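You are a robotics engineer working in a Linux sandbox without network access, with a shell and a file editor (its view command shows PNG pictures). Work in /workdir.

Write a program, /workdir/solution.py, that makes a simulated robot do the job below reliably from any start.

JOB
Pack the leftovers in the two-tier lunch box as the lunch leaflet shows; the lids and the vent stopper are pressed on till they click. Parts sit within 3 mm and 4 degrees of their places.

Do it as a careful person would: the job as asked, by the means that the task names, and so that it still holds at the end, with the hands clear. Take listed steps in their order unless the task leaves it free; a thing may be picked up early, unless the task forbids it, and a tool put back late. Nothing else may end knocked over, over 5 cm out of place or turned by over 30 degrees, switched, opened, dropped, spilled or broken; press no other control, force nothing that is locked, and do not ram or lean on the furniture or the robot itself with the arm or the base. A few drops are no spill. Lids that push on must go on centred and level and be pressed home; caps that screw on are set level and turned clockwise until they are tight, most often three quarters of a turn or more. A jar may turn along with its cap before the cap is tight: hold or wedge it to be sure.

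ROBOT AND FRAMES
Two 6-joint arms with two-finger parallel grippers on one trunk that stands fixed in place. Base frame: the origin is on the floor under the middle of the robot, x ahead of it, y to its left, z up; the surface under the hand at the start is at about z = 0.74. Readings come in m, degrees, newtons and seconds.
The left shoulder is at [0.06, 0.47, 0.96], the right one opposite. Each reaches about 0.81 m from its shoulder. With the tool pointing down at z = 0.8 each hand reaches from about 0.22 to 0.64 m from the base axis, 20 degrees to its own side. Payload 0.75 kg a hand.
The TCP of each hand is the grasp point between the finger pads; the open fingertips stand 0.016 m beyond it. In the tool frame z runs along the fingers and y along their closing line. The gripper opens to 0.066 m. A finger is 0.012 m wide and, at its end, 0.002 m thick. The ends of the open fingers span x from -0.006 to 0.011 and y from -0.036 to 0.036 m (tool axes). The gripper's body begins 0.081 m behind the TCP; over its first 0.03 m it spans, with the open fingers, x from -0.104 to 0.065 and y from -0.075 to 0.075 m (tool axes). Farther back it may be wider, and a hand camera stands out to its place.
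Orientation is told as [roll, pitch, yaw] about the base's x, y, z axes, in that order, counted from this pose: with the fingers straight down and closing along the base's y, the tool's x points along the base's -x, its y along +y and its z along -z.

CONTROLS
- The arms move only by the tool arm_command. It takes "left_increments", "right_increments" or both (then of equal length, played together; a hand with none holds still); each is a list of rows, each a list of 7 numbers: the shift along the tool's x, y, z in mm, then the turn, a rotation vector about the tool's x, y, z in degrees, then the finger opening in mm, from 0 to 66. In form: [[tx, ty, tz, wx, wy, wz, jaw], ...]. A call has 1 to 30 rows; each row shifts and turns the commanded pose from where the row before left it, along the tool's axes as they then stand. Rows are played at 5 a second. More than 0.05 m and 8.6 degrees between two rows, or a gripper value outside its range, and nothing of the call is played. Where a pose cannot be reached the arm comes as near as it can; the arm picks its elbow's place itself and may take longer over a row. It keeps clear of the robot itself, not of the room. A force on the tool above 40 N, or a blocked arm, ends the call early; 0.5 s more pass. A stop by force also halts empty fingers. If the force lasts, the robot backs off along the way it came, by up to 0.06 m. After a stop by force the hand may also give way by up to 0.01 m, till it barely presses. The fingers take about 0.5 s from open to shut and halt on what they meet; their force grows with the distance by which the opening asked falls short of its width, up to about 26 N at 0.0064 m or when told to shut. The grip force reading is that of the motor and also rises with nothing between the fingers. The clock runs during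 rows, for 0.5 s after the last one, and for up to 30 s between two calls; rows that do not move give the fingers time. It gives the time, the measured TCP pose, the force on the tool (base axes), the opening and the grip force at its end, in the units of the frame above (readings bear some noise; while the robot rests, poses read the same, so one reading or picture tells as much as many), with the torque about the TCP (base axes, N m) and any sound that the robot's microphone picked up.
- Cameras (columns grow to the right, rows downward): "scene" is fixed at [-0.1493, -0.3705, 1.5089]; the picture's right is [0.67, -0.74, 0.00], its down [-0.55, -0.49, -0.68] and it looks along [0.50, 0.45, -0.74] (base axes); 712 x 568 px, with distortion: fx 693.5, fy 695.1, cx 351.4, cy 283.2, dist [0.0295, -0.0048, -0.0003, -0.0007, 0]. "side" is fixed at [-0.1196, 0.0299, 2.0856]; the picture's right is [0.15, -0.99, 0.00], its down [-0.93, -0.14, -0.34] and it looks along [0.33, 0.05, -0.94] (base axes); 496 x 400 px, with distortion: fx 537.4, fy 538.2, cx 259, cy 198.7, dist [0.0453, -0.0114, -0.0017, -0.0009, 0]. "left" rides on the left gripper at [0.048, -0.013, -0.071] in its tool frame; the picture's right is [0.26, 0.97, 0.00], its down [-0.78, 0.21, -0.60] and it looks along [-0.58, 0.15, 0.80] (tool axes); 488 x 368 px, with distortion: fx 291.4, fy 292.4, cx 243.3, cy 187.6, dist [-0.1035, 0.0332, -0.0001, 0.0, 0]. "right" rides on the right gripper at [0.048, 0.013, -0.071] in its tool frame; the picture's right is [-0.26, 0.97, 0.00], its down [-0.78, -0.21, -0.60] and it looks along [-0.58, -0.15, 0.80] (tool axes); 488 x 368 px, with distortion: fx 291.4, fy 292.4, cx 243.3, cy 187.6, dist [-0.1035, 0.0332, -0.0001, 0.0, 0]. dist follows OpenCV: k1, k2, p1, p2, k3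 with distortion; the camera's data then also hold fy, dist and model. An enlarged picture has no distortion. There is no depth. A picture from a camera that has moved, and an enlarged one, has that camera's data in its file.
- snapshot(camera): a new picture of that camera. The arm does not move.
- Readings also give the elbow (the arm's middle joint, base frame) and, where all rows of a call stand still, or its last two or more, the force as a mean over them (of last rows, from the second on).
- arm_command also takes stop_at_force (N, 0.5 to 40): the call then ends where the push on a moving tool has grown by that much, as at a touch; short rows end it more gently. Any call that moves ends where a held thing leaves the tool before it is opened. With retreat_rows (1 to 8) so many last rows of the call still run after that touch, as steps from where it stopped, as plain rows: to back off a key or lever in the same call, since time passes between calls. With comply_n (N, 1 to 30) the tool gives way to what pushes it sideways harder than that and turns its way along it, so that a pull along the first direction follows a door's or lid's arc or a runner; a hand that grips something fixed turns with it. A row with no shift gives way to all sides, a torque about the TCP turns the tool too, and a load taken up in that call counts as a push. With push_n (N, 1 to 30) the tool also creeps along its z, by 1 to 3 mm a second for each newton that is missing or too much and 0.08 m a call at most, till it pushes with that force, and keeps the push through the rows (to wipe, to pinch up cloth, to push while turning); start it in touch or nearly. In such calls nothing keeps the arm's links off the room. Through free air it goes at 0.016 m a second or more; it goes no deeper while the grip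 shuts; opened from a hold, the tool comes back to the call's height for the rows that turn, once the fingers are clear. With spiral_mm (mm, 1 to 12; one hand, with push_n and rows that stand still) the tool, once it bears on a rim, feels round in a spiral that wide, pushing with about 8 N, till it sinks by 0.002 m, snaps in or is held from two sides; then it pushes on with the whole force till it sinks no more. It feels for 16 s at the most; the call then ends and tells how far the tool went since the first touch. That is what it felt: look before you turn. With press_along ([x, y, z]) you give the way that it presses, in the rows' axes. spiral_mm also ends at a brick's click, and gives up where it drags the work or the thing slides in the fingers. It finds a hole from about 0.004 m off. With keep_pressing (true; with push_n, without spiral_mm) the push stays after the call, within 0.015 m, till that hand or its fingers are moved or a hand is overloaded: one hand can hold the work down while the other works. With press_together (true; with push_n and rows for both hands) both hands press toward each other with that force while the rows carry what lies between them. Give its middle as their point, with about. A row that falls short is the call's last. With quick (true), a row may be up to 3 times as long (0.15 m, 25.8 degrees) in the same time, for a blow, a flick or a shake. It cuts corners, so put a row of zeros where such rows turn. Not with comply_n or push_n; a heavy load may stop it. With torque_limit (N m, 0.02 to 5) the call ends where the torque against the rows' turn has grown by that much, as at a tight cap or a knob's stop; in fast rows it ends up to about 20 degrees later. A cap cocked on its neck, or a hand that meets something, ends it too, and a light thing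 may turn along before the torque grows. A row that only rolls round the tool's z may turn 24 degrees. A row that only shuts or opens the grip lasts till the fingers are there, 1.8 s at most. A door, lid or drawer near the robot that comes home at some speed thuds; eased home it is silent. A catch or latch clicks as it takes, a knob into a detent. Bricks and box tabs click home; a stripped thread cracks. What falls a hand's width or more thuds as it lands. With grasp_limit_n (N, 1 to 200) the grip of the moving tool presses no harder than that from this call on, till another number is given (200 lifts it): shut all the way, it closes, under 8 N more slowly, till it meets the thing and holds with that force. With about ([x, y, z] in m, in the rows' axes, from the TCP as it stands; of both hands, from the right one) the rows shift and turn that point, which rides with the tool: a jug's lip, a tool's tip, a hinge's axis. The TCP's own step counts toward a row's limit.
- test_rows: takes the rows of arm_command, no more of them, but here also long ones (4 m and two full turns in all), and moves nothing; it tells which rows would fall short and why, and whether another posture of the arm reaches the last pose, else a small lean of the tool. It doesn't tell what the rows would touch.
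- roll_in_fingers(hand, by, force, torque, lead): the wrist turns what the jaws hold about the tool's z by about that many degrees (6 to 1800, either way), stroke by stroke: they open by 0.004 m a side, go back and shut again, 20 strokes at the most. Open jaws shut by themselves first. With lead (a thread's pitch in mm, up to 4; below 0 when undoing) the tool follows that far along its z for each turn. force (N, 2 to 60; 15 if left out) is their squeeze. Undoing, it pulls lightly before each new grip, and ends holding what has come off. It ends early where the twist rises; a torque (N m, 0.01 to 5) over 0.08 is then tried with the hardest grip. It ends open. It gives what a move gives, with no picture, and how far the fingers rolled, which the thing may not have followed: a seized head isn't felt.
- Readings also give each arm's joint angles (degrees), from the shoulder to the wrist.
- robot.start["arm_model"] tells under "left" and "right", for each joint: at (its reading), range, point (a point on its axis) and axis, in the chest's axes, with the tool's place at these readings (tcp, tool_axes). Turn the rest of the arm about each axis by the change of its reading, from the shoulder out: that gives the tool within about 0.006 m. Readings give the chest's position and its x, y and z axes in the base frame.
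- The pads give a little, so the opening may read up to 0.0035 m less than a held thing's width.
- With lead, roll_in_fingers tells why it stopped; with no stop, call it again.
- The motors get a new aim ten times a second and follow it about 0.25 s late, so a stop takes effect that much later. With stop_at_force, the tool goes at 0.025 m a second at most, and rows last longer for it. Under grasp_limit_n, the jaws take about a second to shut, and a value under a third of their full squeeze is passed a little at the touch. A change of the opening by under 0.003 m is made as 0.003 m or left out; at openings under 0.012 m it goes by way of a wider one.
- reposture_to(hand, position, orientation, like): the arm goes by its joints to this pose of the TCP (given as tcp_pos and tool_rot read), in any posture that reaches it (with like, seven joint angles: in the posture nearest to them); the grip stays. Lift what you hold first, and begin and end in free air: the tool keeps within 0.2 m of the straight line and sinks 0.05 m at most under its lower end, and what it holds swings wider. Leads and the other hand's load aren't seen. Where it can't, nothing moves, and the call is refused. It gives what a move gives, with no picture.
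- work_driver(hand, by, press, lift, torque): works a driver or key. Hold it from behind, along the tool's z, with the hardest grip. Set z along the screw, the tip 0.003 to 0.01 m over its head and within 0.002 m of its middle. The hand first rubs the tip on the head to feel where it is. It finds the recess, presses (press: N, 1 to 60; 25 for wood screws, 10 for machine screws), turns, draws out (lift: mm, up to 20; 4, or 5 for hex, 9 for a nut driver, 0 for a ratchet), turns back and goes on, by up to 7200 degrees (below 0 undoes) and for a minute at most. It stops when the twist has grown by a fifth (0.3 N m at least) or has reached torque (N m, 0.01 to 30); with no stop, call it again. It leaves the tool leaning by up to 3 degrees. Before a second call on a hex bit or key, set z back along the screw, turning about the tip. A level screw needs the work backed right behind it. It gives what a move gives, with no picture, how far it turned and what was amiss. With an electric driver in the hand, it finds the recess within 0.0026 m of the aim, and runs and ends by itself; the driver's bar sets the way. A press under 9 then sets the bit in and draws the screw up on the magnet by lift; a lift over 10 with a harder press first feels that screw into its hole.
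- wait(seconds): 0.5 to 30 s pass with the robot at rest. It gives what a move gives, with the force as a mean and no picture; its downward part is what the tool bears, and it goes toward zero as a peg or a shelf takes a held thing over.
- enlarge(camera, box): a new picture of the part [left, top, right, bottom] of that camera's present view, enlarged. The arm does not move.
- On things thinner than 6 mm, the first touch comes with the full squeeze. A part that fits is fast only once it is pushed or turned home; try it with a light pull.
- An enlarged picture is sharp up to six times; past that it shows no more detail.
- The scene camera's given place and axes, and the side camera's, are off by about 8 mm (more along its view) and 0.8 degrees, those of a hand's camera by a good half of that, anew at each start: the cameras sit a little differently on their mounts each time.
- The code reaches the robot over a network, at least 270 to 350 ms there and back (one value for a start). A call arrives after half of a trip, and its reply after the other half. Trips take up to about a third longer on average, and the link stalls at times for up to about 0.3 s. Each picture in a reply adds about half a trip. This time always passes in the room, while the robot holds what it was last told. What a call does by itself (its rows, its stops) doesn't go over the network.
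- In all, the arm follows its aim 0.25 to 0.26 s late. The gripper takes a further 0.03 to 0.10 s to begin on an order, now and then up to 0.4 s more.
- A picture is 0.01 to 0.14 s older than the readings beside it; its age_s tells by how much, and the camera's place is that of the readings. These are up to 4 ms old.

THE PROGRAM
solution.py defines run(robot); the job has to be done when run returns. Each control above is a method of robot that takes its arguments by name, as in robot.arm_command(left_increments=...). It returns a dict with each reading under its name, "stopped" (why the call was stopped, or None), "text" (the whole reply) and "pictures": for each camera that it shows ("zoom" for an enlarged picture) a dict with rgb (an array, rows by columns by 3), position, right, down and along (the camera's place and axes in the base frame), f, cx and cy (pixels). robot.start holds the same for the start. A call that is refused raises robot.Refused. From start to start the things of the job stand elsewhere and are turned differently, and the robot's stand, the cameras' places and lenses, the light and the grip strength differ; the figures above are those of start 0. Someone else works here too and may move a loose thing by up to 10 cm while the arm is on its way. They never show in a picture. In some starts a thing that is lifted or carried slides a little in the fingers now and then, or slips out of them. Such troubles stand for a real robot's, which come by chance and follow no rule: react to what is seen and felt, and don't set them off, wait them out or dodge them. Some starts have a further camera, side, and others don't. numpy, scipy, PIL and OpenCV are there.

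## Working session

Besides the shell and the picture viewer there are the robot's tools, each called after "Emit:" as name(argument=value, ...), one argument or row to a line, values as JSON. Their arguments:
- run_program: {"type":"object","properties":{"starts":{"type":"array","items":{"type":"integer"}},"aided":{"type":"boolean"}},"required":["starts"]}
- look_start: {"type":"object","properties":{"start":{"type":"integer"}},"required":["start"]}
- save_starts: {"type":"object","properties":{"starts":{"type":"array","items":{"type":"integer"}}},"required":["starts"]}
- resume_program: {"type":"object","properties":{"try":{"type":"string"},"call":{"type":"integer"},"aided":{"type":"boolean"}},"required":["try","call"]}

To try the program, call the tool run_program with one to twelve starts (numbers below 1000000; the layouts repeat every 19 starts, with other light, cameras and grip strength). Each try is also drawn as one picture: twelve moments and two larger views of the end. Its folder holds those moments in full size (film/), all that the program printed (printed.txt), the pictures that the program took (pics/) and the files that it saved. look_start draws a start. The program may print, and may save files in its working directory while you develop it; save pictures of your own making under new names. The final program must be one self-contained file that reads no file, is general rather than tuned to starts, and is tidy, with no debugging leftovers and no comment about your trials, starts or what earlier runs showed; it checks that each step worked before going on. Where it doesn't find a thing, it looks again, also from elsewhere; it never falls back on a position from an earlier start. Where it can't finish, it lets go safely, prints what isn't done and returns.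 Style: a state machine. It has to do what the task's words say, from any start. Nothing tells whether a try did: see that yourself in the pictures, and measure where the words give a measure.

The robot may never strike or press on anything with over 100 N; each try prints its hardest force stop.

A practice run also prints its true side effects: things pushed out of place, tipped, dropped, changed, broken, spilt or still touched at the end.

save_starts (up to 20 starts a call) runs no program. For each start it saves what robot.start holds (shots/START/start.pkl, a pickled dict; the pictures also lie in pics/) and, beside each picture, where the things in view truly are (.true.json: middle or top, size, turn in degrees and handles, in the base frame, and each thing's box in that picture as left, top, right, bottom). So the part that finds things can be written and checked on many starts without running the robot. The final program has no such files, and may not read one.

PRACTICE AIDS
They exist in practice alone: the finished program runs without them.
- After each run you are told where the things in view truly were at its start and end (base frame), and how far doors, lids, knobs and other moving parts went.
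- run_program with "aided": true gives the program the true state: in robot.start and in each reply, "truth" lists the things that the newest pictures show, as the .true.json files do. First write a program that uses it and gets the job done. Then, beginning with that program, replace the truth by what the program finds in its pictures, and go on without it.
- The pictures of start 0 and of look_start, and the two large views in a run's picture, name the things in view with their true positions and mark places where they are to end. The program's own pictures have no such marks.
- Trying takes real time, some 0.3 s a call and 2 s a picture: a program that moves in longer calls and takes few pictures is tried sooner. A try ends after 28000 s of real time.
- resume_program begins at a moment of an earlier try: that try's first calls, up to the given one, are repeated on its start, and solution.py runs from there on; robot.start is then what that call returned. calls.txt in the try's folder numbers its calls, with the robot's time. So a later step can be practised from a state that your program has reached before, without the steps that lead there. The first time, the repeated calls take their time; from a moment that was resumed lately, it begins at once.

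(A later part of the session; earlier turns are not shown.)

```bash
cd /workdir && cat src/10_geometry.py src/20_arm.py
```

```text
"""Packs the two-tier lunch box in the order of the lunch leaflet."""
from contextlib import contextmanager, suppress
from functools import cached_property, lru_cache
from itertools import product

import cv2
import numpy as np
from scipy import ndimage
from scipy.spatial.transform import Rotation

MM = 0.001
DEG = np.pi / 180
TABLE_Z = 0.74
UP = np.array([0.0, 0.0, 1.0])
TOOL_DOWN = np.diag([-1.0, 1.0, -1.0])


# ---------------------------------------------------------------- geometry

def turn(rotvec):
    return cv2.Rodrigues(np.asarray(rotvec, float))[0]


def rotvec_of(rotation):
    return Rotation.from_matrix(rotation).as_rotvec()


def pose(position=(0, 0, 0), rotation=None):
    out = np.eye(4)
    out[:3, 3] = position
    if rotation is not None:
        out[:3, :3] = rotation
    return out


def flat_pose(x, y, z, yaw=0.0):
    return pose((x, y, z), turn(UP * yaw))


def small_pose(twist):
    return pose(twist[:3], turn(twist[3:6]))


def inverse(a):
    return pose(-a[:3, :3].T @ a[:3, 3], a[:3, :3].T)


def apply(a, points):
    return np.asarray(points) @ a[:3, :3].T + a[:3, 3]


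def shifted(a, offset):
    return pose(a[:3, 3] + offset, a[:3, :3])


def raised(a, height):
    return shifted(a, UP * height)


def blend(a, b, share):
    spin = rotvec_of(b[:3, :3] @ a[:3, :3].T)
    return pose(a[:3, 3] + share * (b[:3, 3] - a[:3, 3]), turn(spin * share) @ a[:3, :3])


def difference(a, b):
    """Shift and turn, in base axes, that lead from pose a to pose b."""
    return np.r_[b[:3, 3] - a[:3, 3], rotvec_of(b[:3, :3] @ a[:3, :3].T)]


def yaw_of(a):
    return np.arctan2(a[1, 0], a[0, 0])


def tilt_of(a):
    return np.arccos(min(1.0, abs(a[2, 2])))


def wrap(angle, period=2 * np.pi):
    return (angle + period / 2) % period - period / 2


def nearest_rotation(matrix):
    u, _, vt = np.linalg.svd(matrix)
    return u @ vt


def norm(vector):
    return float(np.linalg.norm(vector))


def tool_rotation(yaw=0.0, pitch=0.0, roll=0.0):
    """Fingers down, leaned by roll and pitch, then turned about the vertical."""
    return Rotation.from_euler("xyz", [roll, pitch, yaw]).as_matrix() @ TOOL_DOWN


def angles_of(rotation):
    return Rotation.from_matrix(rotation @ TOOL_DOWN).as_euler("xyz", degrees=True)


# ---------------------------------------------------------------- arms

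WIDE_OPEN = 66 * MM


class Interrupted(Exception):
    """A move of an arm ended early or fell short, so that its commanded pose is no longer known."""

    def __init__(self, arm):
        super().__init__()
        self.arm = arm


class OutOfReach(Exception):
    """The arm cannot follow a line."""


class Arm:
    """One arm: its kinematics, the errors of its readings and the play of its joints.

    Poses are true poses in the base frame, that is, corrected by the calibration.
    """

    JOINTS = [0, 1, 3, 4, 5, 6]
    LINK_MASSES = (0.8, 0.3, 0.4, 0.15, 0.6)
    LEVERS = np.array([0.5, 0.5, 0.35, 0.2, 0.2, 0.06])
    # A joint rests at its command less the sag, give or take the play. Both grow with its load (per N m).
    SAG = np.radians([[0.0, -1.39, -0.34, 0.0, 0.0, 0.0], [0.0, -0.175, -0.11, -0.5, -0.5, 0.0]])
    PLAY = np.radians([[0.12, 1.12, 0.46, 0.16, 0.27, 0.16], [0.0, 0.095, 0.06, 0.0, 0.0, 0.0]])
    STIFFNESS = np.array([3.0, 3.1, 6.5, 1.2, 1.5, 1.0]) / DEG  # N m per radian by which a joint is led
    WRIST, SPAN = 0.2, 0.597  # from the wrist to the TCP, and from the shoulder to the wrist at most
    # Spread of the calibration: joint zeros, sag per N m, camera shift, camera turn.
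    ERROR_SPREAD = np.r_[[2.5 * DEG] * 6, 0.15 * DEG, 0.2 * DEG, 1.0 * DEG, 1.0 * DEG,
                         3 * MM, 3 * MM, 8 * MM, [0.5 * DEG] * 3]
    LOCAL_SPREAD = np.r_[0.2, 0.2, 0.25, 0.35, 0.35, 0.35, np.zeros(10)] * DEG

    def __init__(self, robot, side):
        self.robot, self.side = robot, side
        start = robot.start
        model = start["arm_model"][side]
        chest = np.array(start["chest position"])
        self.zero = np.radians(model["at"])[self.JOINTS]
        self.limits = np.radians(model["range"])[self.JOINTS]
        self.limits[4, 0] = 5 * DEG  # the wrist is not to flip
        self.points = np.array(model["point"])[self.JOINTS] + chest
        axes = np.array(model["axis"])[self.JOINTS]
        self.axes = axes / np.linalg.norm(axes, axis=1)[:, None]
        self.home = pose(np.array(model["tcp"]) + chest, nearest_rotation(np.array(model["tool_axes"]).T))
        self.shoulder = self.points[1]
        self.error, self.expected, self.spread = np.zeros(16), np.zeros(16), self.ERROR_SPREAD.copy()
        # What each joint has lately needed beyond its usual lead, moving down (row 0) and up (row 1).
        self.trim = np.zeros((2, 6))
        self.jaw, self.clicked = WIDE_OPEN, False
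        self.balance = np.ones(3, np.float32)
        self.take(start)
        self.mount = inverse(self.read) @ camera_pose(start["pictures"][side])
        self.command = self.read
        self.outward = np.sign(self.shoulder[1])
        self.surveyed = self.error
        self.load, self.held = None, None  # the thing in the fingers, and its pose in the tool frame

    # -- kinematics

    def chain(self, q):
        """Tool pose, and a point and the direction of each joint's axis."""
        frame = np.eye(4)
        points, axes = np.empty((6, 3)), np.empty((6, 3))
        for i in range(6):
            points[i] = apply(frame, self.points[i])
            axes[i] = frame[:3, :3] @ self.axes[i]
            spin = turn(self.axes[i] * (q[i] - self.zero[i]))
            frame = frame @ pose(self.points[i] - spin @ self.points[i], spin)
        return frame @ self.home, points, axes

    def jacobian(self, q):
        tool, points, axes = self.chain(q)
        return tool, np.vstack([np.cross(axes, tool[:3, 3] - points).T, axes.T])

    def solve(self, target, seed):
        """Joint angles near seed for a tool pose, or None where there are none."""
        q = np.array(seed, float)
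        for _ in range(40):
            tool, jacobian = self.jacobian(q)
            miss = difference(tool, target)
            if np.abs(miss).max() < 1e-6:
                return q
            step = np.linalg.solve(jacobian.T @ jacobian + 1e-7 * np.eye(6), jacobian.T @ miss)
            q += step * min(1.0, 0.4 / np.abs(step).max())
        return None

    def gravity(self, q):
        """Torque of the arm's weight on the shoulder, elbow, forearm and wrist."""
        tool, points, axes = self.chain(q)
        centres = np.vstack([(points[1:5] + points[2:6]) / 2, apply(tool, (-0.01, 0, -0.11))])
        weights = -9.81 * np.outer(self.LINK_MASSES, UP)
        torque = [np.cross(centres[j - 1:] - points[j], weights[j - 1:]).sum(0) @ axes[j] for j in range(1, 5)]
        return np.array(torque) - (7.0, 3.3, 0.0, 0.0)

    @staticmethod
    def joint_error(error, gravity):
        return error[:6] + np.r_[0.0, error[6:10] * gravity, 0.0]

    def true_tool(self, q):
        return self.chain(q + self.joint_error(self.error, self.gravity(q)))[0]

    def true_camera(self, q, gravity, error):
        return self.chain(q + self.joint_error(error, gravity))[0] @ self.mount @ small_pose(error[10:])

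    def camera_levers(self, q, gravity):
        """How the camera shifts and turns with each part of the calibration."""
        camera, points, axes = self.chain(q + self.joint_error(self.error, gravity))
        camera = camera @ self.mount @ small_pose(self.error[10:])
        joints = np.vstack([np.cross(axes, camera[:3, 3] - points).T, axes.T])
        return np.hstack([joints, joints[:, 1:5] * gravity, np.kron(np.eye(2), camera[:3, :3])])

    def joints_for(self, target, seed):
        """Readings at which the tool truly has the pose target."""
        q = self.solve(target, seed)
        if q is None:
            raise OutOfReach()
        return q - self.joint_error(self.error, self.gravity(q))

    def take(self, reply):
        side = self.side
        self.read = pose(reply[side + "_tcp_pos"], tool_rotation(*np.radians(reply[side + "_tool_rot"])[::-1]))
        angles = np.radians(reply[side + "_joint angles"])[self.JOINTS]
        solved = self.solve(self.read, angles)
        self.q = solved if solved is not None and np.abs(solved - angles).max() < 2 * DEG else angles
        self.gap = reply[side + "_finger_gap"]
        self.force = np.array(reply[side + "_ft_force"])
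        self.clicked |= any(sound in str(reply.get("heard")) for sound in ("snap", "click"))

    @property
    def tool(self):
        return self.true_tool(self.q)

    @property
    def holding(self):
        width = self.load.kind.hold.width
        return max(0.3 * width, width - 8 * MM) < self.gap < width + 6 * MM

    @property
    def load_points(self):
        return apply(self.held, self.load.kind.bulk) if self.load else None

    @property
    def overhang(self):
        """The lever by which the load's weight tries to swing it round between the pads."""
        return abs((apply(self.held, self.load.kind.middle) - TIP)[0]) if self.load else 0.0

    # -- moving

    def rows_to(self, commands, jaw):
        """Rows that lead through commanded poses, and the pose in which they end."""
        rows, last = [], self.command
        for command in commands:
            step = inverse(last) @ command
            shift, spin = np.round(step[:3, 3] / MM, 1), np.round(rotvec_of(step[:3, :3]) / DEG, 2)
            rows.append([*shift.tolist(), *spin.tolist(), round(float(np.clip(jaw / MM, 0, 66)), 1)])
            last = last @ pose(shift * MM, turn(spin * DEG))
        return {self.side + "_increments": rows}, last

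    def play(self, commands, **options):
        """Plays a list of commanded poses, one row each."""
        for first in range(0, len(commands), 30):
            rows, self.command = self.rows_to(commands[first:first + 30], self.jaw)
            reply = self.robot.arm_command(**rows, **options)
            self.take(reply)
            if reply["stopped"] or "out of reach" in reply["text"]:
                raise Interrupted(self)

    def aim_for(self, q, sense=np.zeros(6)):
        """Commanded joints that take the arm to q, each joint coming up (1), down (-1) or resting (0)."""
        load = np.r_[0.0, self.gravity(q), 0.0]
        sag, play = self.SAG[0] + self.SAG[1] * load, self.PLAY[0] + self.PLAY[1] * load
        return q + sag + sense * play + np.select([sense < 0, sense > 0], self.trim, self.trim.mean(0))

    def follow(self, path, still=0.15 * MM, **options):
        """Moves through joint readings, leading each joint across its play, and slackens at the end."""
        before, aims = self.q, []
        sense = np.zeros(6)
        for q in path:
            moving = np.abs(q - before) * self.LEVERS > still
            sense = np.where(moving, np.sign(q - before), sense)
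            if not aims:  # all joints first take up their play, else the looser ones set out late
                aims.append(self.aim_for(before, 0.9 * sense))
            before = np.where(moving, q, before)
            aims.append(self.aim_for(q, sense))
        aims += [aims[-1], aims[-1], self.aim_for(path[-1])]
        commands, last = [], self.command
        for aim in aims:
            command = self.chain(aim)[0]
            gap = difference(last, command)
            parts = int(max(norm(gap[:3]) / 0.048, norm(gap[3:]) / (8.3 * DEG))) + 1
            commands += [blend(last, command, (i + 1) / parts) for i in range(parts)]
            last = command
        self.play(commands, **options)
        led = np.array([sense < 0, sense > 0])
        self.trim = np.clip(self.trim + 0.4 * led * (path[-1] - self.q), -0.35 * DEG, 0.35 * DEG)

    def within_limits(self, q):
        """Whether joint readings keep off the ends of their ranges, or come no nearer to them than they are now."""
        low, high = (self.limits + np.multiply((3, -3), DEG)).T
        return bool(np.all((q > np.minimum(low, self.q - DEG)) & (q < np.maximum(high, self.q + DEG))))

    def within_reach(self, target):
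        """A pose, drawn in toward the shoulder if it lies too far out."""
        wrist = apply(target, -self.WRIST * UP) - self.shoulder
        share = np.sqrt(max(self.SPAN ** 2 - wrist[2] ** 2, 0.01)) / norm(wrist[:2])
        return shifted(target, min(0.0, share - 1) * wrist * (1, 1, 0))

    def stretch(self, start, target, q, step):
        """Joint readings along a straight line."""
        gap = difference(start, target)
        count = int(max(norm(gap[:3]) / step, norm(gap[3:]) / (7.5 * DEG))) + 1
        path = []
        for share in np.arange(1, count + 1) / count:
            q = self.joints_for(self.within_reach(blend(start, target, share)), q)
            if not self.within_limits(q):
                raise OutOfReach()
            path.append(q)
        return path

    def line(self, targets, step):
        """Joint readings through targets; turns the long way round where the wrist needs it."""
        path, here = [self.q], self.tool
        for target in targets:
            try:
                path += self.stretch(here, target, path[-1], step)
            except OutOfReach:
                middle = blend(here, target, 0.5)
                middle[:3, :3] = turn(UP * np.pi) @ middle[:3, :3]
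                path += self.stretch(here, middle, path[-1], step)
                path += self.stretch(middle, target, path[-1], step)
            here = target
        if norm((path[-1] - path[-2]) * self.LEVERS) > 8 * MM:
            path.insert(-1, 0.25 * path[-2] + 0.75 * path[-1])
        return path[1:]

    def allows(self, path, opening):
        """Whether the robot says that the arm gets to the end of a path."""
        path = path[::-(len(path) // 8 + 1)][::-1]
        rows, _ = self.rows_to([self.chain(self.aim_for(q))[0] for q in path], opening)
        return f"{len(path)} (row" not in self.robot.test_rows(**rows)["text"]

    def move(self, *targets, step=30 * MM, **options):
        self.trim *= 0.6
        self.follow(self.line(targets, step), **options)

    def settle(self, target, tolerance, tries=5, height_weight=0.7):
        """Corrects what friction has left of the error; returns the rest of it."""
        goal = self.joints_for(target, self.q)
        for attempt in range(tries + 1):
            miss = difference(self.tool, target)
            size = max(norm(miss[:2]), height_weight * abs(miss[2]), 0.06 * norm(miss[3:]))
            if size < tolerance * (1 + 0.15 * attempt) or attempt == tries:
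                return size
            self.follow([goal], still=0.6 * tolerance)

    def push(self, q, forces):
        """Presses straight down from the posture q with one force after the other, by leading each joint."""
        lead = -self.jacobian(q)[1][2] / self.STIFFNESS
        self.play([self.chain(self.aim_for(q) + lead * force)[0] for force in forces])

    def reposture(self, target):
        """Moves by the joints; this also makes the commanded pose known again."""
        q = self.joints_for(target, self.q)
        command = self.chain(self.aim_for(q))[0]
        position, angles = np.round(command[:3, 3], 4), np.round(angles_of(command[:3, :3]), 1)
        self.take(self.robot.reposture_to(hand=self.side, position=position.tolist(), orientation=angles.tolist(),
                                          like=np.insert(q / DEG, 2, 0.0).tolist()))
        self.command = pose(position, tool_rotation(*np.radians(angles)[::-1]))

    def regain(self, rise):
        """Goes straight up after a move that was cut short, and takes up the commanded pose again."""
        self.command = self.read
        with suppress(Interrupted):
            self.play([raised(self.read, rise * share) for share in np.arange(1, 7) / 6])
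        self.reposture(self.tool)

    def fingers(self, opening, rows=2, **options):
        self.jaw = opening
        self.play([self.command] * rows, **options)


def camera_pose(picture):
    axes = np.column_stack([picture["right"], picture["down"], picture["along"]])
    return pose(picture["position"], nearest_rotation(axes))
```

```bash
cd /workdir && cat src/30_shapes.py src/50_survey.py src/55_scene.py
```

```text
# ---------------------------------------------------------------- shapes (sizes are given in mm)

def rings(*profile, count=32):
    """Points of a round body from (radius, height) pairs."""
    angles = np.arange(count) * 2 * np.pi / count
    return MM * np.vstack([np.c_[r * np.cos(angles), r * np.sin(angles), np.full(count, z)] for r, z in profile])


def block(length, width, bottom, top, corner=0.1):
    """Points of an upright block with rounded corners."""
    arcs = rings((1000, 0), (1000, 0), count=16) @ turn(UP * np.pi / 16).T
    points = arcs * corner + np.sign(arcs) * (length / 2 - corner, width / 2 - corner, 0)
    points[:, 2] = np.repeat((bottom, top), 16)
    return points * MM


def ball(radius, height):
    angles = np.linspace(-80, 80, 13) * DEG
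    return rings(*zip(radius * np.cos(angles), height / 2 * (1 + np.sin(angles))))


def lump(contour, *profile):
    """Points of a body from its contour and (scale, height) pairs."""
    return MM * np.vstack([np.c_[np.multiply(contour, scale), np.full(len(contour), z)] for scale, z in profile])


def basin(length, width, floor, top, wall):
    """Walls and bottom of an open box. The bottom is set low, since fingers may come near it."""
    return [block(length, width, floor - 6, floor - FLOOR_SLACK / MM),
            *(block(wall, width, 0, top) + (side * (length - wall) / 2 * MM, 0, 0) for side in (1, -1)),
            *(block(length, wall, 0, top) + (0, side * (width - wall) / 2 * MM, 0) for side in (1, -1))]


def finger(gap, side, lengths=(0, 38), play=0.0, across=2):
    """Points across the two faces of a finger in the tool frame, at some lengths behind its tip."""
    return MM * np.array([(x, side * (gap / 2 / MM + y), 16 - h) for h in lengths
                          for x in np.linspace(-1.0 - 0.325 * h, np.interp(h, (0, 54, 64), (9.3, 20.4, 30)), across)
                          for y in (0.083 * h - 0.15, min(0.1 + 0.424 * h, 29) + play)])


@lru_cache(maxsize=32)
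def hand_points(gap):
    """Points on the hand in the tool frame, and the room that each of them needs."""
    fingers = np.vstack([finger(gap, side, lengths, 1.2, across) for side in (1, -1)
                         for lengths, across in ((range(0, 20, 2), 2), (range(20, 82, 3), 4))])
    palm = product(np.linspace(-102, 63, 20), np.linspace(-73, 73, 18), (-83,))
    back = product((-102, -20, 63), (-73, 0, 73), (-125,))
    camera = product((53, 60), np.linspace(-24, 24, 7), (-64,))
    body = np.vstack([np.multiply([*palm, *back, *camera], MM), rings((58, -200), count=8)])
    return np.vstack([fingers, body]), np.r_[np.zeros(len(fingers)), np.full(len(body), 6 * MM)]


FLOOR_SLACK = 4 * MM
TIP = np.array([4.0, 0.0, 16.0]) * MM  # midway between the ends of the fingers, in the tool frame
DIRECTIONS = np.vstack([UP, -UP, rings(*((1000 * np.cos(a), 1000 * np.sin(a)) for a in np.arange(-2, 3) * 30 * DEG),
                                       count=16)])
SLIGHT, MODERATE, STEEP = (0, 10, 20), (0, 10, 20, 28), (0, 10, 20, 28, 36, 44)


class Hold:
    """How a kind of thing is gripped: its width, the squeeze in N, and tool poses in the thing's frame."""

    def __init__(self, width, squeeze, centre, depth, pitches, rolls=(0,), yaws=(0,), lowest=2.0, sway=0.0,
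                 spare=14, sink=0.0):
        self.width, self.squeeze, self.grips, self.tolls = width * MM, squeeze, [], []
        self.sway = sway * DEG  # how far it may tilt in the fingers, where that can be seen
        self.opening = min(WIDE_OPEN, self.width + spare * MM)
        self.sink = sink * MM  # how much deeper it is taken where a fingertip may brush the ground
        pitches, rolls = (sorted({a * sign for a in angles for sign in (1, -1)}) for angles in (pitches, rolls))
        for angles in product(yaws, pitches, rolls):
            self.add(centre, depth, tool_rotation(*np.radians(angles)), lowest)

    def add(self, centre, depth, rotation, lowest=2.0, toll=0.0):
        """The fingers end depth beyond the centre, but stay lowest above the underside. A weak grip costs a toll."""
        tips = np.vstack([finger(self.width + 6 * MM, side, (0,)) for side in (1, -1)]) - TIP
        spare = centre[2] - lowest + (tips @ rotation[2]).min() / MM
        reach = UP * min(depth, spare / -rotation[2, 2]) * MM
        self.grips.append(pose(np.multiply(centre, MM) + rotation @ (reach - TIP), rotation))
        self.tolls.append(toll)


class Press:
    """How a part is pressed home: the fingertips, gap apart, bear on its top. It stands proud till it clicks."""

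    def __init__(self, top, gap, proud):
        self.gap, self.proud, self.grips = gap * MM, proud * MM, []
        for pitch in (4, -4, 12, -12, 20, -20):
            rotation = tool_rotation(0.0, pitch * DEG)
            corner = TIP - (5 * MM * np.sign(rotation[2, 0]), 0, 0)
            self.grips.append(pose(top * MM * UP - rotation @ corner, rotation))


class Kind:
    """Look and size of one kind of thing. Its frame stands on the middle of its underside."""

    def __init__(self, name, colour, parts, period=None, roughness=0.1, solids=None, floor=None, hold=None,
                 press=None, lying=False, crest=-1, glossy=False):
        self.name, self.colour, self.hold, self.press = name, colour, hold, press
        self.parts = parts if isinstance(parts, list) else [parts]  # convex bodies that show in its colour
        self.points = np.vstack(self.parts)
        self.period = period  # turn after which it looks the same; None if it is round
        self.roughness = roughness * MM  # how far its outline strays from the model
        self.crest = crest * MM  # height from which on its outline stands out from its shadow
        self.glossy = glossy  # its sides lose their colour when they are seen at a slant
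        self.floor = floor and floor * MM  # height at which things stand in it
        self.bodies = solids or self.parts  # convex bodies that make it up
        self.solids = [(points.min(0), points.max(0), (points @ DIRECTIONS.T).max(0)) for points in self.bodies]
        self.bulk = np.vstack(self.bodies)
        self.size = np.r_[2 * np.abs(self.bulk[:, :2]).max(0), self.bulk[:, 2].max()]
        self.middle = UP * self.size[2] / 2
        self.rests = [np.eye(4)]
        if lying:
            self.rests.append(pose((0, self.size[2] / 2, self.size[1] / 2), turn((np.pi / 2, 0, 0))))
        # Moves that leave it looking the same.
        self.twins = [flat_pose(0, 0, 0, yaw) for yaw in np.arange(0, 2 * np.pi - DEG, period or 15 * DEG)]
        if lying and period:
            self.twins += [twin @ pose(2 * self.middle, turn((np.pi, 0, 0))) for twin in self.twins]

    @cached_property
    def footprint(self):
        """Points on and within its outline as seen from above."""
        hull = cv2.convexHull(self.bulk[:, :2].astype(np.float32))
        grid = product(*(np.linspace(-0.499, 0.499, int(size / (18 * MM)) + 2) * size for size in self.size[:2]))
        points = np.array([*hull[:, 0], *(point for point in grid if cv2.pointPolygonTest(hull, point, False) > 0)])
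        return np.c_[points, np.zeros(len(points))]


class Thing:
    def __init__(self, kind, where):
        self.kind, self.pose = kind, where
        self.packed = self.inspected = False
        self.elusive = False  # it was missed from close by, but found in its place from farther off

    @property
    def colour(self):
        return IN_THE_BOX.get(self.kind.colour, self.kind.colour) if self.packed else self.kind.colour

    @property
    def middle(self):
        return apply(self.pose, self.kind.middle)

    @property
    def points(self):
        return apply(self.pose, self.kind.bulk)


# ---------------------------------------------------------------- the things of the job

FIRM, GENTLE = 200, 4
FLANGE = MM * np.array([(x, side * (10 - bevel), z) for bevel, z in ((2, 0), (0, 4.5), (0, 31.5), (2, 36))
                        for x in (57.5, 61.5 - bevel) for side in (1, -1)])
CHICKEN_CONTOUR = [(35.2, 0), (33.8, 7), (26.9, 12.9), (18.6, 18.3), (5.9, 19.3), (-6.1, 19.4), (-18.7, 18.3),
                   (-28.3, 13.5), (-32.6, 6.7), (-34.6, 0), (-34.6, -7.2), (-30.4, -14.5), (-19.9, -19.5),
                   (-6.5, -20.8), (5.9, -19.2), (17, -16.8), (26.5, -12.8), (33.6, -7)]
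CHICKEN_WAIST = (-2.4, -0.6, 10.5)
SHEET = MM * np.array([(x, y, z) for x, z in ((0, 4), (148, 261)) for y in (-210, 210)])
SHEET_FOOT = block(195, 420, 0, 3) + (97.5 * MM, 0, 0)

WALL = 2.5
RIM = block(196 - WALL, 130 - WALL, 54, 54, 7 - WALL / 2)  # the middle line of a tier's rim
LOWER_TIER = Kind("lower tier", "teal", block(196, 130, 0, 54, 7), np.pi, 0.3, basin(196, 130, 4, 54, WALL), 4,
                  crest=53)
UPPER_TIER = Kind("upper tier", "cream", block(196, 130, 6, 54, 7), np.pi, 0.3, basin(196, 130, 10, 54, WALL), 10,
                  Hold(WALL, FIRM, (0, 63.75, 36), 3, SLIGHT, yaws=(0, 180), sway=3), crest=53)
BOX_LID = Kind("lid", "teal", block(196, 130, 9, 12, 2), np.pi, 0.2,
               [block(196, 130, 0, 12), block(70, 22, 12, 30), rings((8.5, 30), (8.5, 36.5))],
               hold=Hold(22, FIRM, (0, 0, 20), 5, SLIGHT, lowest=14.5, sway=2), press=Press(12, 27, 3.5), crest=11)
DIVIDER = Kind("divider", "orange", [block(117, 3, 0.2, 35.8), FLANGE, FLANGE * (-1, 1, 1)], np.pi, 0.3,
               hold=Hold(3, FIRM, (-28, 0, 22), 3, SLIGHT, sway=1), lying=True, glossy=True)
CHICKEN = Kind("chicken piece", "roast", lump(CHICKEN_CONTOUR, (0.75, 0), (1, 7), (1, 14), (0.8, 19), (0.5, 22)),
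               2 * np.pi, 0.45,
               hold=Hold(40, GENTLE, CHICKEN_WAIST, 6, SLIGHT, (0, 7, 14), (0, 180), spare=10, sink=1.2))
SPINACH = Kind("spinach clump", "green", rings((11, 0), (15.3, 4), (17, 9.5), (14.5, 14), (8, 16)), roughness=0.8,
               hold=Hold(33, GENTLE, (0, 0, 8), 5, STEEP, (0, 7), lowest=3))
RICE = Kind("rice ball", "rice", rings((15, 0), (19.8, 6), (20.7, 14), (19.8, 22), (16, 30), (8, 32)), roughness=0.7,
            hold=Hold(42, GENTLE, (0, 0, 17), 4, STEEP, (0, 7)))
POT = Kind("sauce pot", "sauce", rings((17.8, 25.9), (17.8, 26)), solids=[rings((19, 0), (19, 26))],
           hold=Hold(38, 7, (0, 0, 18), 2, STEEP))
POT_LID = Kind("pot lid", "pink", rings((22.5, 0), (22.5, 11)), hold=Hold(45, 7, (0, 0, 6), 3, MODERATE),
               press=Press(11, 0, 1.2))
SEALED_POT = Kind("closed pot", "pink", rings((22.5, 19), (22.5, 30)), hold=Hold(45, 7, (0, 0, 24.5), 3, STEEP),
                  solids=[*POT.bodies, rings((22.5, 19), (22.5, 30))])
CUP = Kind("fluted cup", "yellow", rings((24.5, 22.9), (24.5, 23)), roughness=0.3,
           solids=[rings((17.5, 0), (24.5, 23))], hold=Hold(49, GENTLE, (0, 0, 21), 6, STEEP))
PLUM = Kind("plum", "purple", ball(15.3, 30), hold=Hold(31, GENTLE, (0, 0, 15), 2, STEEP))
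STOPPER = Kind("vent stopper", "orange", [rings((10.5, 7.5), (10.5, 18), (9.5, 19)), rings((3.6, 0), (5, 2), (5, 8))],
               hold=Hold(21, 7, (0, 0, 13), 3, STEEP, lowest=8.5), press=Press(19, 0, 1.3), lying=True)
TRAY = Kind("tray", "plain", block(319, 289, 6, 10, 17), np.pi, 1.0, basin(319, 289, 4, 10, 9), 4)
MAT = Kind("mat", "plain", block(322, 300, 6, 10, 17), np.pi, 1.0, basin(322, 300, 4, 10, 9), 4)
LEAFLET = Kind("leaflet", "plain", [SHEET, SHEET_FOOT], 2 * np.pi, 1.0, [np.vstack([SHEET, SHEET_FOOT])])
DECK = Kind("deck", "black", block(344, 1200, 0, 833))
COVERS, FIXTURES = (UPPER_TIER, BOX_LID), (TRAY, MAT, LEAFLET, DECK)

# What lies on its side is stood up with the tool leaning one way before and the other way after.
for lean in (38 * DEG, 52 * DEG):
    for side in (1, -1):
        STOPPER.hold.add((0, 0, 13), 3, tool_rotation(0.0, side * lean), 8.5)
        DIVIDER.hold.add((59.4, side * (2.9 + 5.2 * np.cos(lean)), 22), 0, tool_rotation(np.pi / 2, side * lean))

# Close to a wall or to the robot's body, a chicken piece is only just held by fingers that lean farther over.
for heading, lean, side in product((0, 180), (0, 10, -10, 20, -20), (1, -1)):
    CHICKEN.hold.add(CHICKEN_WAIST, 6, tool_rotation(*np.radians((heading, lean, side * 17))), toll=1.0)
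    CHICKEN.hold.add(CHICKEN_WAIST, 6, tool_rotation(*np.radians((heading, lean, side * 20))), 1.2, toll=5.0)

# A plum in its cup can only be pinched above the rim.
for lean in (0, 8, -8, 16, -16):
    PLUM.hold.add((0, 0, 21.3 + 0.04 * abs(lean)), 0, tool_rotation(0.0, lean * DEG), toll=5.0)


# ---------------------------------------------------------------- calibration

TABLE_MIDDLE = np.array([0.45, 0.1, TABLE_Z + 3 * MM])
TABLE_RADIUS = 0.68


def calibrate_mount(arm, pictures):
    """Finds how the camera sits on the hand from the outline of the open fingers; tells whether it fits."""
    view = View(arm, dict(pictures[-1], rgb=np.max([picture["rgb"] for picture in pictures], 0)))
    fingers = Thing(Kind("fingers", "black", [finger(arm.gap, 1), finger(arm.gap, -1)]), arm.true_tool(view.q))
    firmness = 1 / np.r_[arm.ERROR_SPREAD[10:], 0.3] ** 2
    for depth in (0, -12 * MM, 12 * MM):
        arm.error[10:] = 0, 0, depth, 0, 0, 0
        for reach in (28, 24, 16, 10, 6, 4, 3, 3):
            sighting = Sighting(view, fingers, reach)
            for _ in range(3):
                miss, world, gradient = sighting.misses()
                moved = -np.c_[gradient, np.cross(world - view.camera[:3, 3], gradient)]
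                jacobian = np.c_[moved @ np.kron(np.eye(2), view.camera[:3, :3]), np.ones(len(miss))]
                weight = 0.3 / ((reach / 6) ** 2 + 0.5 * miss ** 2)
                step = -np.linalg.solve(jacobian.T @ (jacobian * weight[:, None]) + np.diag(firmness),
                                        jacobian.T @ (weight * miss) + firmness * np.r_[arm.error[10:], sighting.swell])
                arm.error[10:] += step[:6]
                sighting.swell += step[6]
        if sighting.agreeing() > 0.57 * sighting.visible:
            arm.expected[10:] = arm.error[10:]
            arm.spread[10:] = leeway(0.2, 0.3, 0.15, 0.1)
            return True
    return False


def landmarks_in(view):
    """Sightings of the small things that cannot be mistaken, even with the camera's place in doubt."""
    found = []
    for kind in (POT_LID, PLUM, SPINACH, CUP):
        for where in patches([view], kind, np.eye(4), TABLE_MIDDLE, TABLE_RADIUS)[:3]:
            thing = Thing(kind, where)
            quality, seen = fit(thing, [view], leeway(10, 10), (8, 4, 3))
            if quality > 0.7 and seen > 0.6 and abs(thing.pose[2, 3] - TABLE_MIDDLE[2]) < 35 * MM:
                found.append(Sighting(view, thing, 3))
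    return found


def rough_calibration(views):
    """Calibrates the arms view by view, matching the landmarks of each with those seen before."""
    beliefs, sightings = {}, []
    for view in views:
        fresh = landmarks_in(view)
        for s in fresh:
            ray = s.thing.pose[:3, 3] - view.camera[:3, 3]
            s.thing.pose = shifted(s.thing.pose, ray * (TABLE_MIDDLE[2] - s.thing.pose[2, 3]) / ray[2])
        pairs = [(s, thing, (thing.pose - s.thing.pose)[:2, 3]) for s in fresh for thing in beliefs
                 if thing.kind is s.thing.kind and norm((thing.pose - s.thing.pose)[:2, 3]) < 55 * MM]
        votes = [[(s, thing) for s, thing, other in pairs if norm(other - shift) < 18 * MM]
                 for shift in sorted((pair[2] for pair in pairs), key=norm)]
        for s, thing in max(votes, key=len, default=[]):
            s.thing = thing
        for s in fresh:
            beliefs.setdefault(s.thing, Belief([s.thing], leeway(100, 2)))
        sightings += fresh
        for blur in (20, 5, 1.5):
            adjust(sightings, list(beliefs.values()), {s.view.arm for s in sightings}, blur, 2)
    return sightings


# ---------------------------------------------------------------- the scene

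INVENTORY = {POT_LID: 2, PLUM: 2, SPINACH: 2, CUP: 2, CHICKEN: 2, LOWER_TIER: 1, BOX_LID: 1, UPPER_TIER: 1, POT: 2,
             RICE: 2, DIVIDER: 2, STOPPER: 1, TRAY: 1, MAT: 1, LEAFLET: 1}
DISTINCT = (POT_LID, PLUM, SPINACH, CUP, CHICKEN, LOWER_TIER, BOX_LID)
NEAR_EDGE = 0.15
LOOSE = (CHICKEN, SPINACH, RICE, POT, SEALED_POT, CUP, PLUM)  # things that no seat holds in place


class Scene:
    """What stands on the table, as far as it has been seen."""

    def __init__(self):
        self.things = [Thing(DECK, np.eye(4))]
        self.missing = [kind for kind, count in INVENTORY.items() for _ in range(count)]
        self.margins = {LEAFLET: 6 * MM}  # by how much things count as larger than they are

    def all_of(self, *kinds):
        return [thing for thing in self.things if thing.kind in kinds]

    def packed(self):
        return [thing for thing in self.things if thing.packed]

    def in_the_open(self):
        """The things that no tier or lid covers."""
        level = max((thing.pose[2, 3] for thing in self.packed() if thing.kind in COVERS), default=0.0)
        return [thing for thing in self.things if not thing.packed or thing.pose[2, 3] >= level]

    def add_find(self, thing):
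        self.missing.remove(thing.kind)
        self.things.append(thing)

    def move_packed(self, change):
        for thing in self.packed():
            thing.pose = change @ thing.pose

    @contextmanager
    def without(self, things):
        self.things[:] = [thing for thing in self.things if thing not in things]
        try:
            yield
        finally:
            self.things.extend(things)

    @contextmanager
    def yielding(self, depth):
        """Lets the fingers wedge loose things aside by some depth."""
        margins, self.margins = self.margins, {**self.margins, **dict.fromkeys(LOOSE, -depth)}
        try:
            yield
        finally:
            self.margins = margins

    def under(self, point, own=None):
        """The topmost tray or tier that has a point over its floor, or None."""
        basins = [thing for thing in self.things if thing.kind.floor and thing is not own
                  and np.all(np.abs(apply(inverse(thing.pose), point)[:2]) < thing.kind.size[:2] / 2)
                  and thing.pose[2, 3] < point[2]]
        return max(basins, key=lambda thing: thing.pose[2, 3], default=None)

    def ground(self, point, own=None):
        basin = self.under(point, own)
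        if basin is None:
            return TABLE_Z
        return basin.kind.floor + (TABLE_Z if basin.kind in FIXTURES else basin.pose[2, 3])

    def set_on_ground(self, thing):
        ground = TABLE_Z if thing.kind in FIXTURES else self.ground(thing.middle, thing)
        thing.pose = raised(thing.pose, ground - thing.points[:, 2].min())

    def borne(self, thing):
        """Whether another thing lies between a thing's middle and the ground."""
        foot = np.r_[thing.middle[:2], self.ground(thing.middle, thing)]
        return self.clearance(np.linspace(foot, thing.middle, 30), [thing]).min() < 0

    def clearance(self, points, ignore=(), limit=12 * MM):
        """Distance from each point to the nearest thing, up to limit."""
        flat = points.reshape(-1, 3)
        room = np.minimum(flat[:, 2] - TABLE_Z + FLOOR_SLACK, limit)
        columns = flat.T.copy()
        for thing in [thing for thing in self.things if thing not in ignore]:
            corners, margin = thing.points, self.margins.get(thing.kind, 0.0)
            low, high = corners.min(0) - limit - margin, corners.max(0) + limit + margin
            around = np.flatnonzero(np.all((columns > low[:, None]) & (columns < high[:, None]), 0))
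            local = apply(inverse(thing.pose), flat[around])
            for least, most, offsets in thing.kind.solids if len(around) else ():
                near = np.all((local > least - limit - margin) & (local < most + limit + margin), 1)
                distances = (local[near] @ DIRECTIONS.T - offsets).max(1) - margin
                room[around[near]] = np.minimum(room[around[near]], distances)
        return room.reshape(points.shape[:-1])

    def free(self, outlines, own):
        """Which outlines, lying just over the ground, keep well away from the things and from the rims."""
        if not len(outlines):
            return np.zeros(0, bool)
        from_things = self.clearance(outlines + 20 * MM * UP, [own, *self.all_of(TRAY, MAT)], 22 * MM)
        from_small = self.clearance(outlines + 3 * MM * UP, [own, *self.all_of(TRAY, MAT)], 10 * MM)
        from_rims = self.clearance(outlines - MM * UP, [own], 7 * MM)
        return (from_things.min(1) > 21 * MM) & (from_small.min(1) > 9 * MM) & (from_rims.min(1) > 5 * MM)

    def taken(self, thing):
        """Whether a find is only a part of something that is known already."""
        for other in self.things:
            if other.kind.colour == thing.kind.colour:
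                local = apply(inverse(other.pose), thing.middle)
                if np.all(np.abs(local[:2]) < other.kind.size[:2] / 2 + 3 * MM) and abs(local[2]) < 60 * MM:
                    return True
        return False

    def locate(self, kind, views, middle=TABLE_MIDDLE, radius=TABLE_RADIUS, depth=2):
        """Things of a kind that the views show near middle, and that are not known otherwise; the surest first."""
        finds = []
        for rest in kind.rests:
            lying = tilt_of(rest) > 1
            turns = 8 if lying and not kind.period else 2 if kind.period == 2 * np.pi else 1
            wide = int(np.clip(kind.size[0] / (10 * MM), 8, 24))
            covers = self.all_of(*{MAT: (BOX_LID, UPPER_TIER, DIVIDER), LEAFLET: (TRAY, MAT)}.get(kind, ()))
            for where in patches(views, kind, rest, middle, radius, covers, float(kind is MAT))[:6]:
                if where[0, 3] < NEAR_EDGE or self.taken(Thing(kind, where)):
                    continue
                trials = []
                for yaw in np.arange(turns) * 2 * np.pi / turns:
                    centre = apply(where, kind.middle)
                    thing = Thing(kind, pose(centre, turn(UP * yaw)) @ shifted(where, -centre))
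                    quality, seen = fit(thing, views, leeway(wide, depth, 15), (wide, wide // 2, 4, 3))
                    trials.append((quality * min(1.0, 0.5 + seen) * (0.9 if lying else 1.0), thing))
                finds.append(max(trials, key=lambda trial: trial[0]))
        return sorted(finds, key=lambda find: -find[0])

    def take_stock(self, views, kinds, least=0.5):
        """Adds the things of some kinds that are missing and that the views show."""
        for kind in [kind for kind in dict.fromkeys(kinds) if kind in self.missing]:
            for quality, thing in self.locate(kind, views):
                if quality > least and kind in self.missing and not self.taken(thing):
                    self.add_find(thing)
                    self.set_on_ground(thing)

    def register(self, views, reaches):
        """Adjusts the things and the calibration of the arms to all views together."""
        things = [thing for thing in self.things if thing.kind is not DECK]
        for thing in things:
            self.set_on_ground(thing)
        beliefs = [Belief([thing], leeway(15, 0.5 if self.all_of(TRAY, MAT)[1:] else 2, 10)) for thing in things]
        for reach in reaches:
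            sightings = [Sighting(view, thing, reach) for view in views for thing in things]
            sightings = [s for s in sightings if s.seen > 0.25 and len(s.points) > 0.4 * s.visible]
            adjust(sightings, beliefs, {view.arm for view in views}, max(1.0, reach / 3), 2)
```

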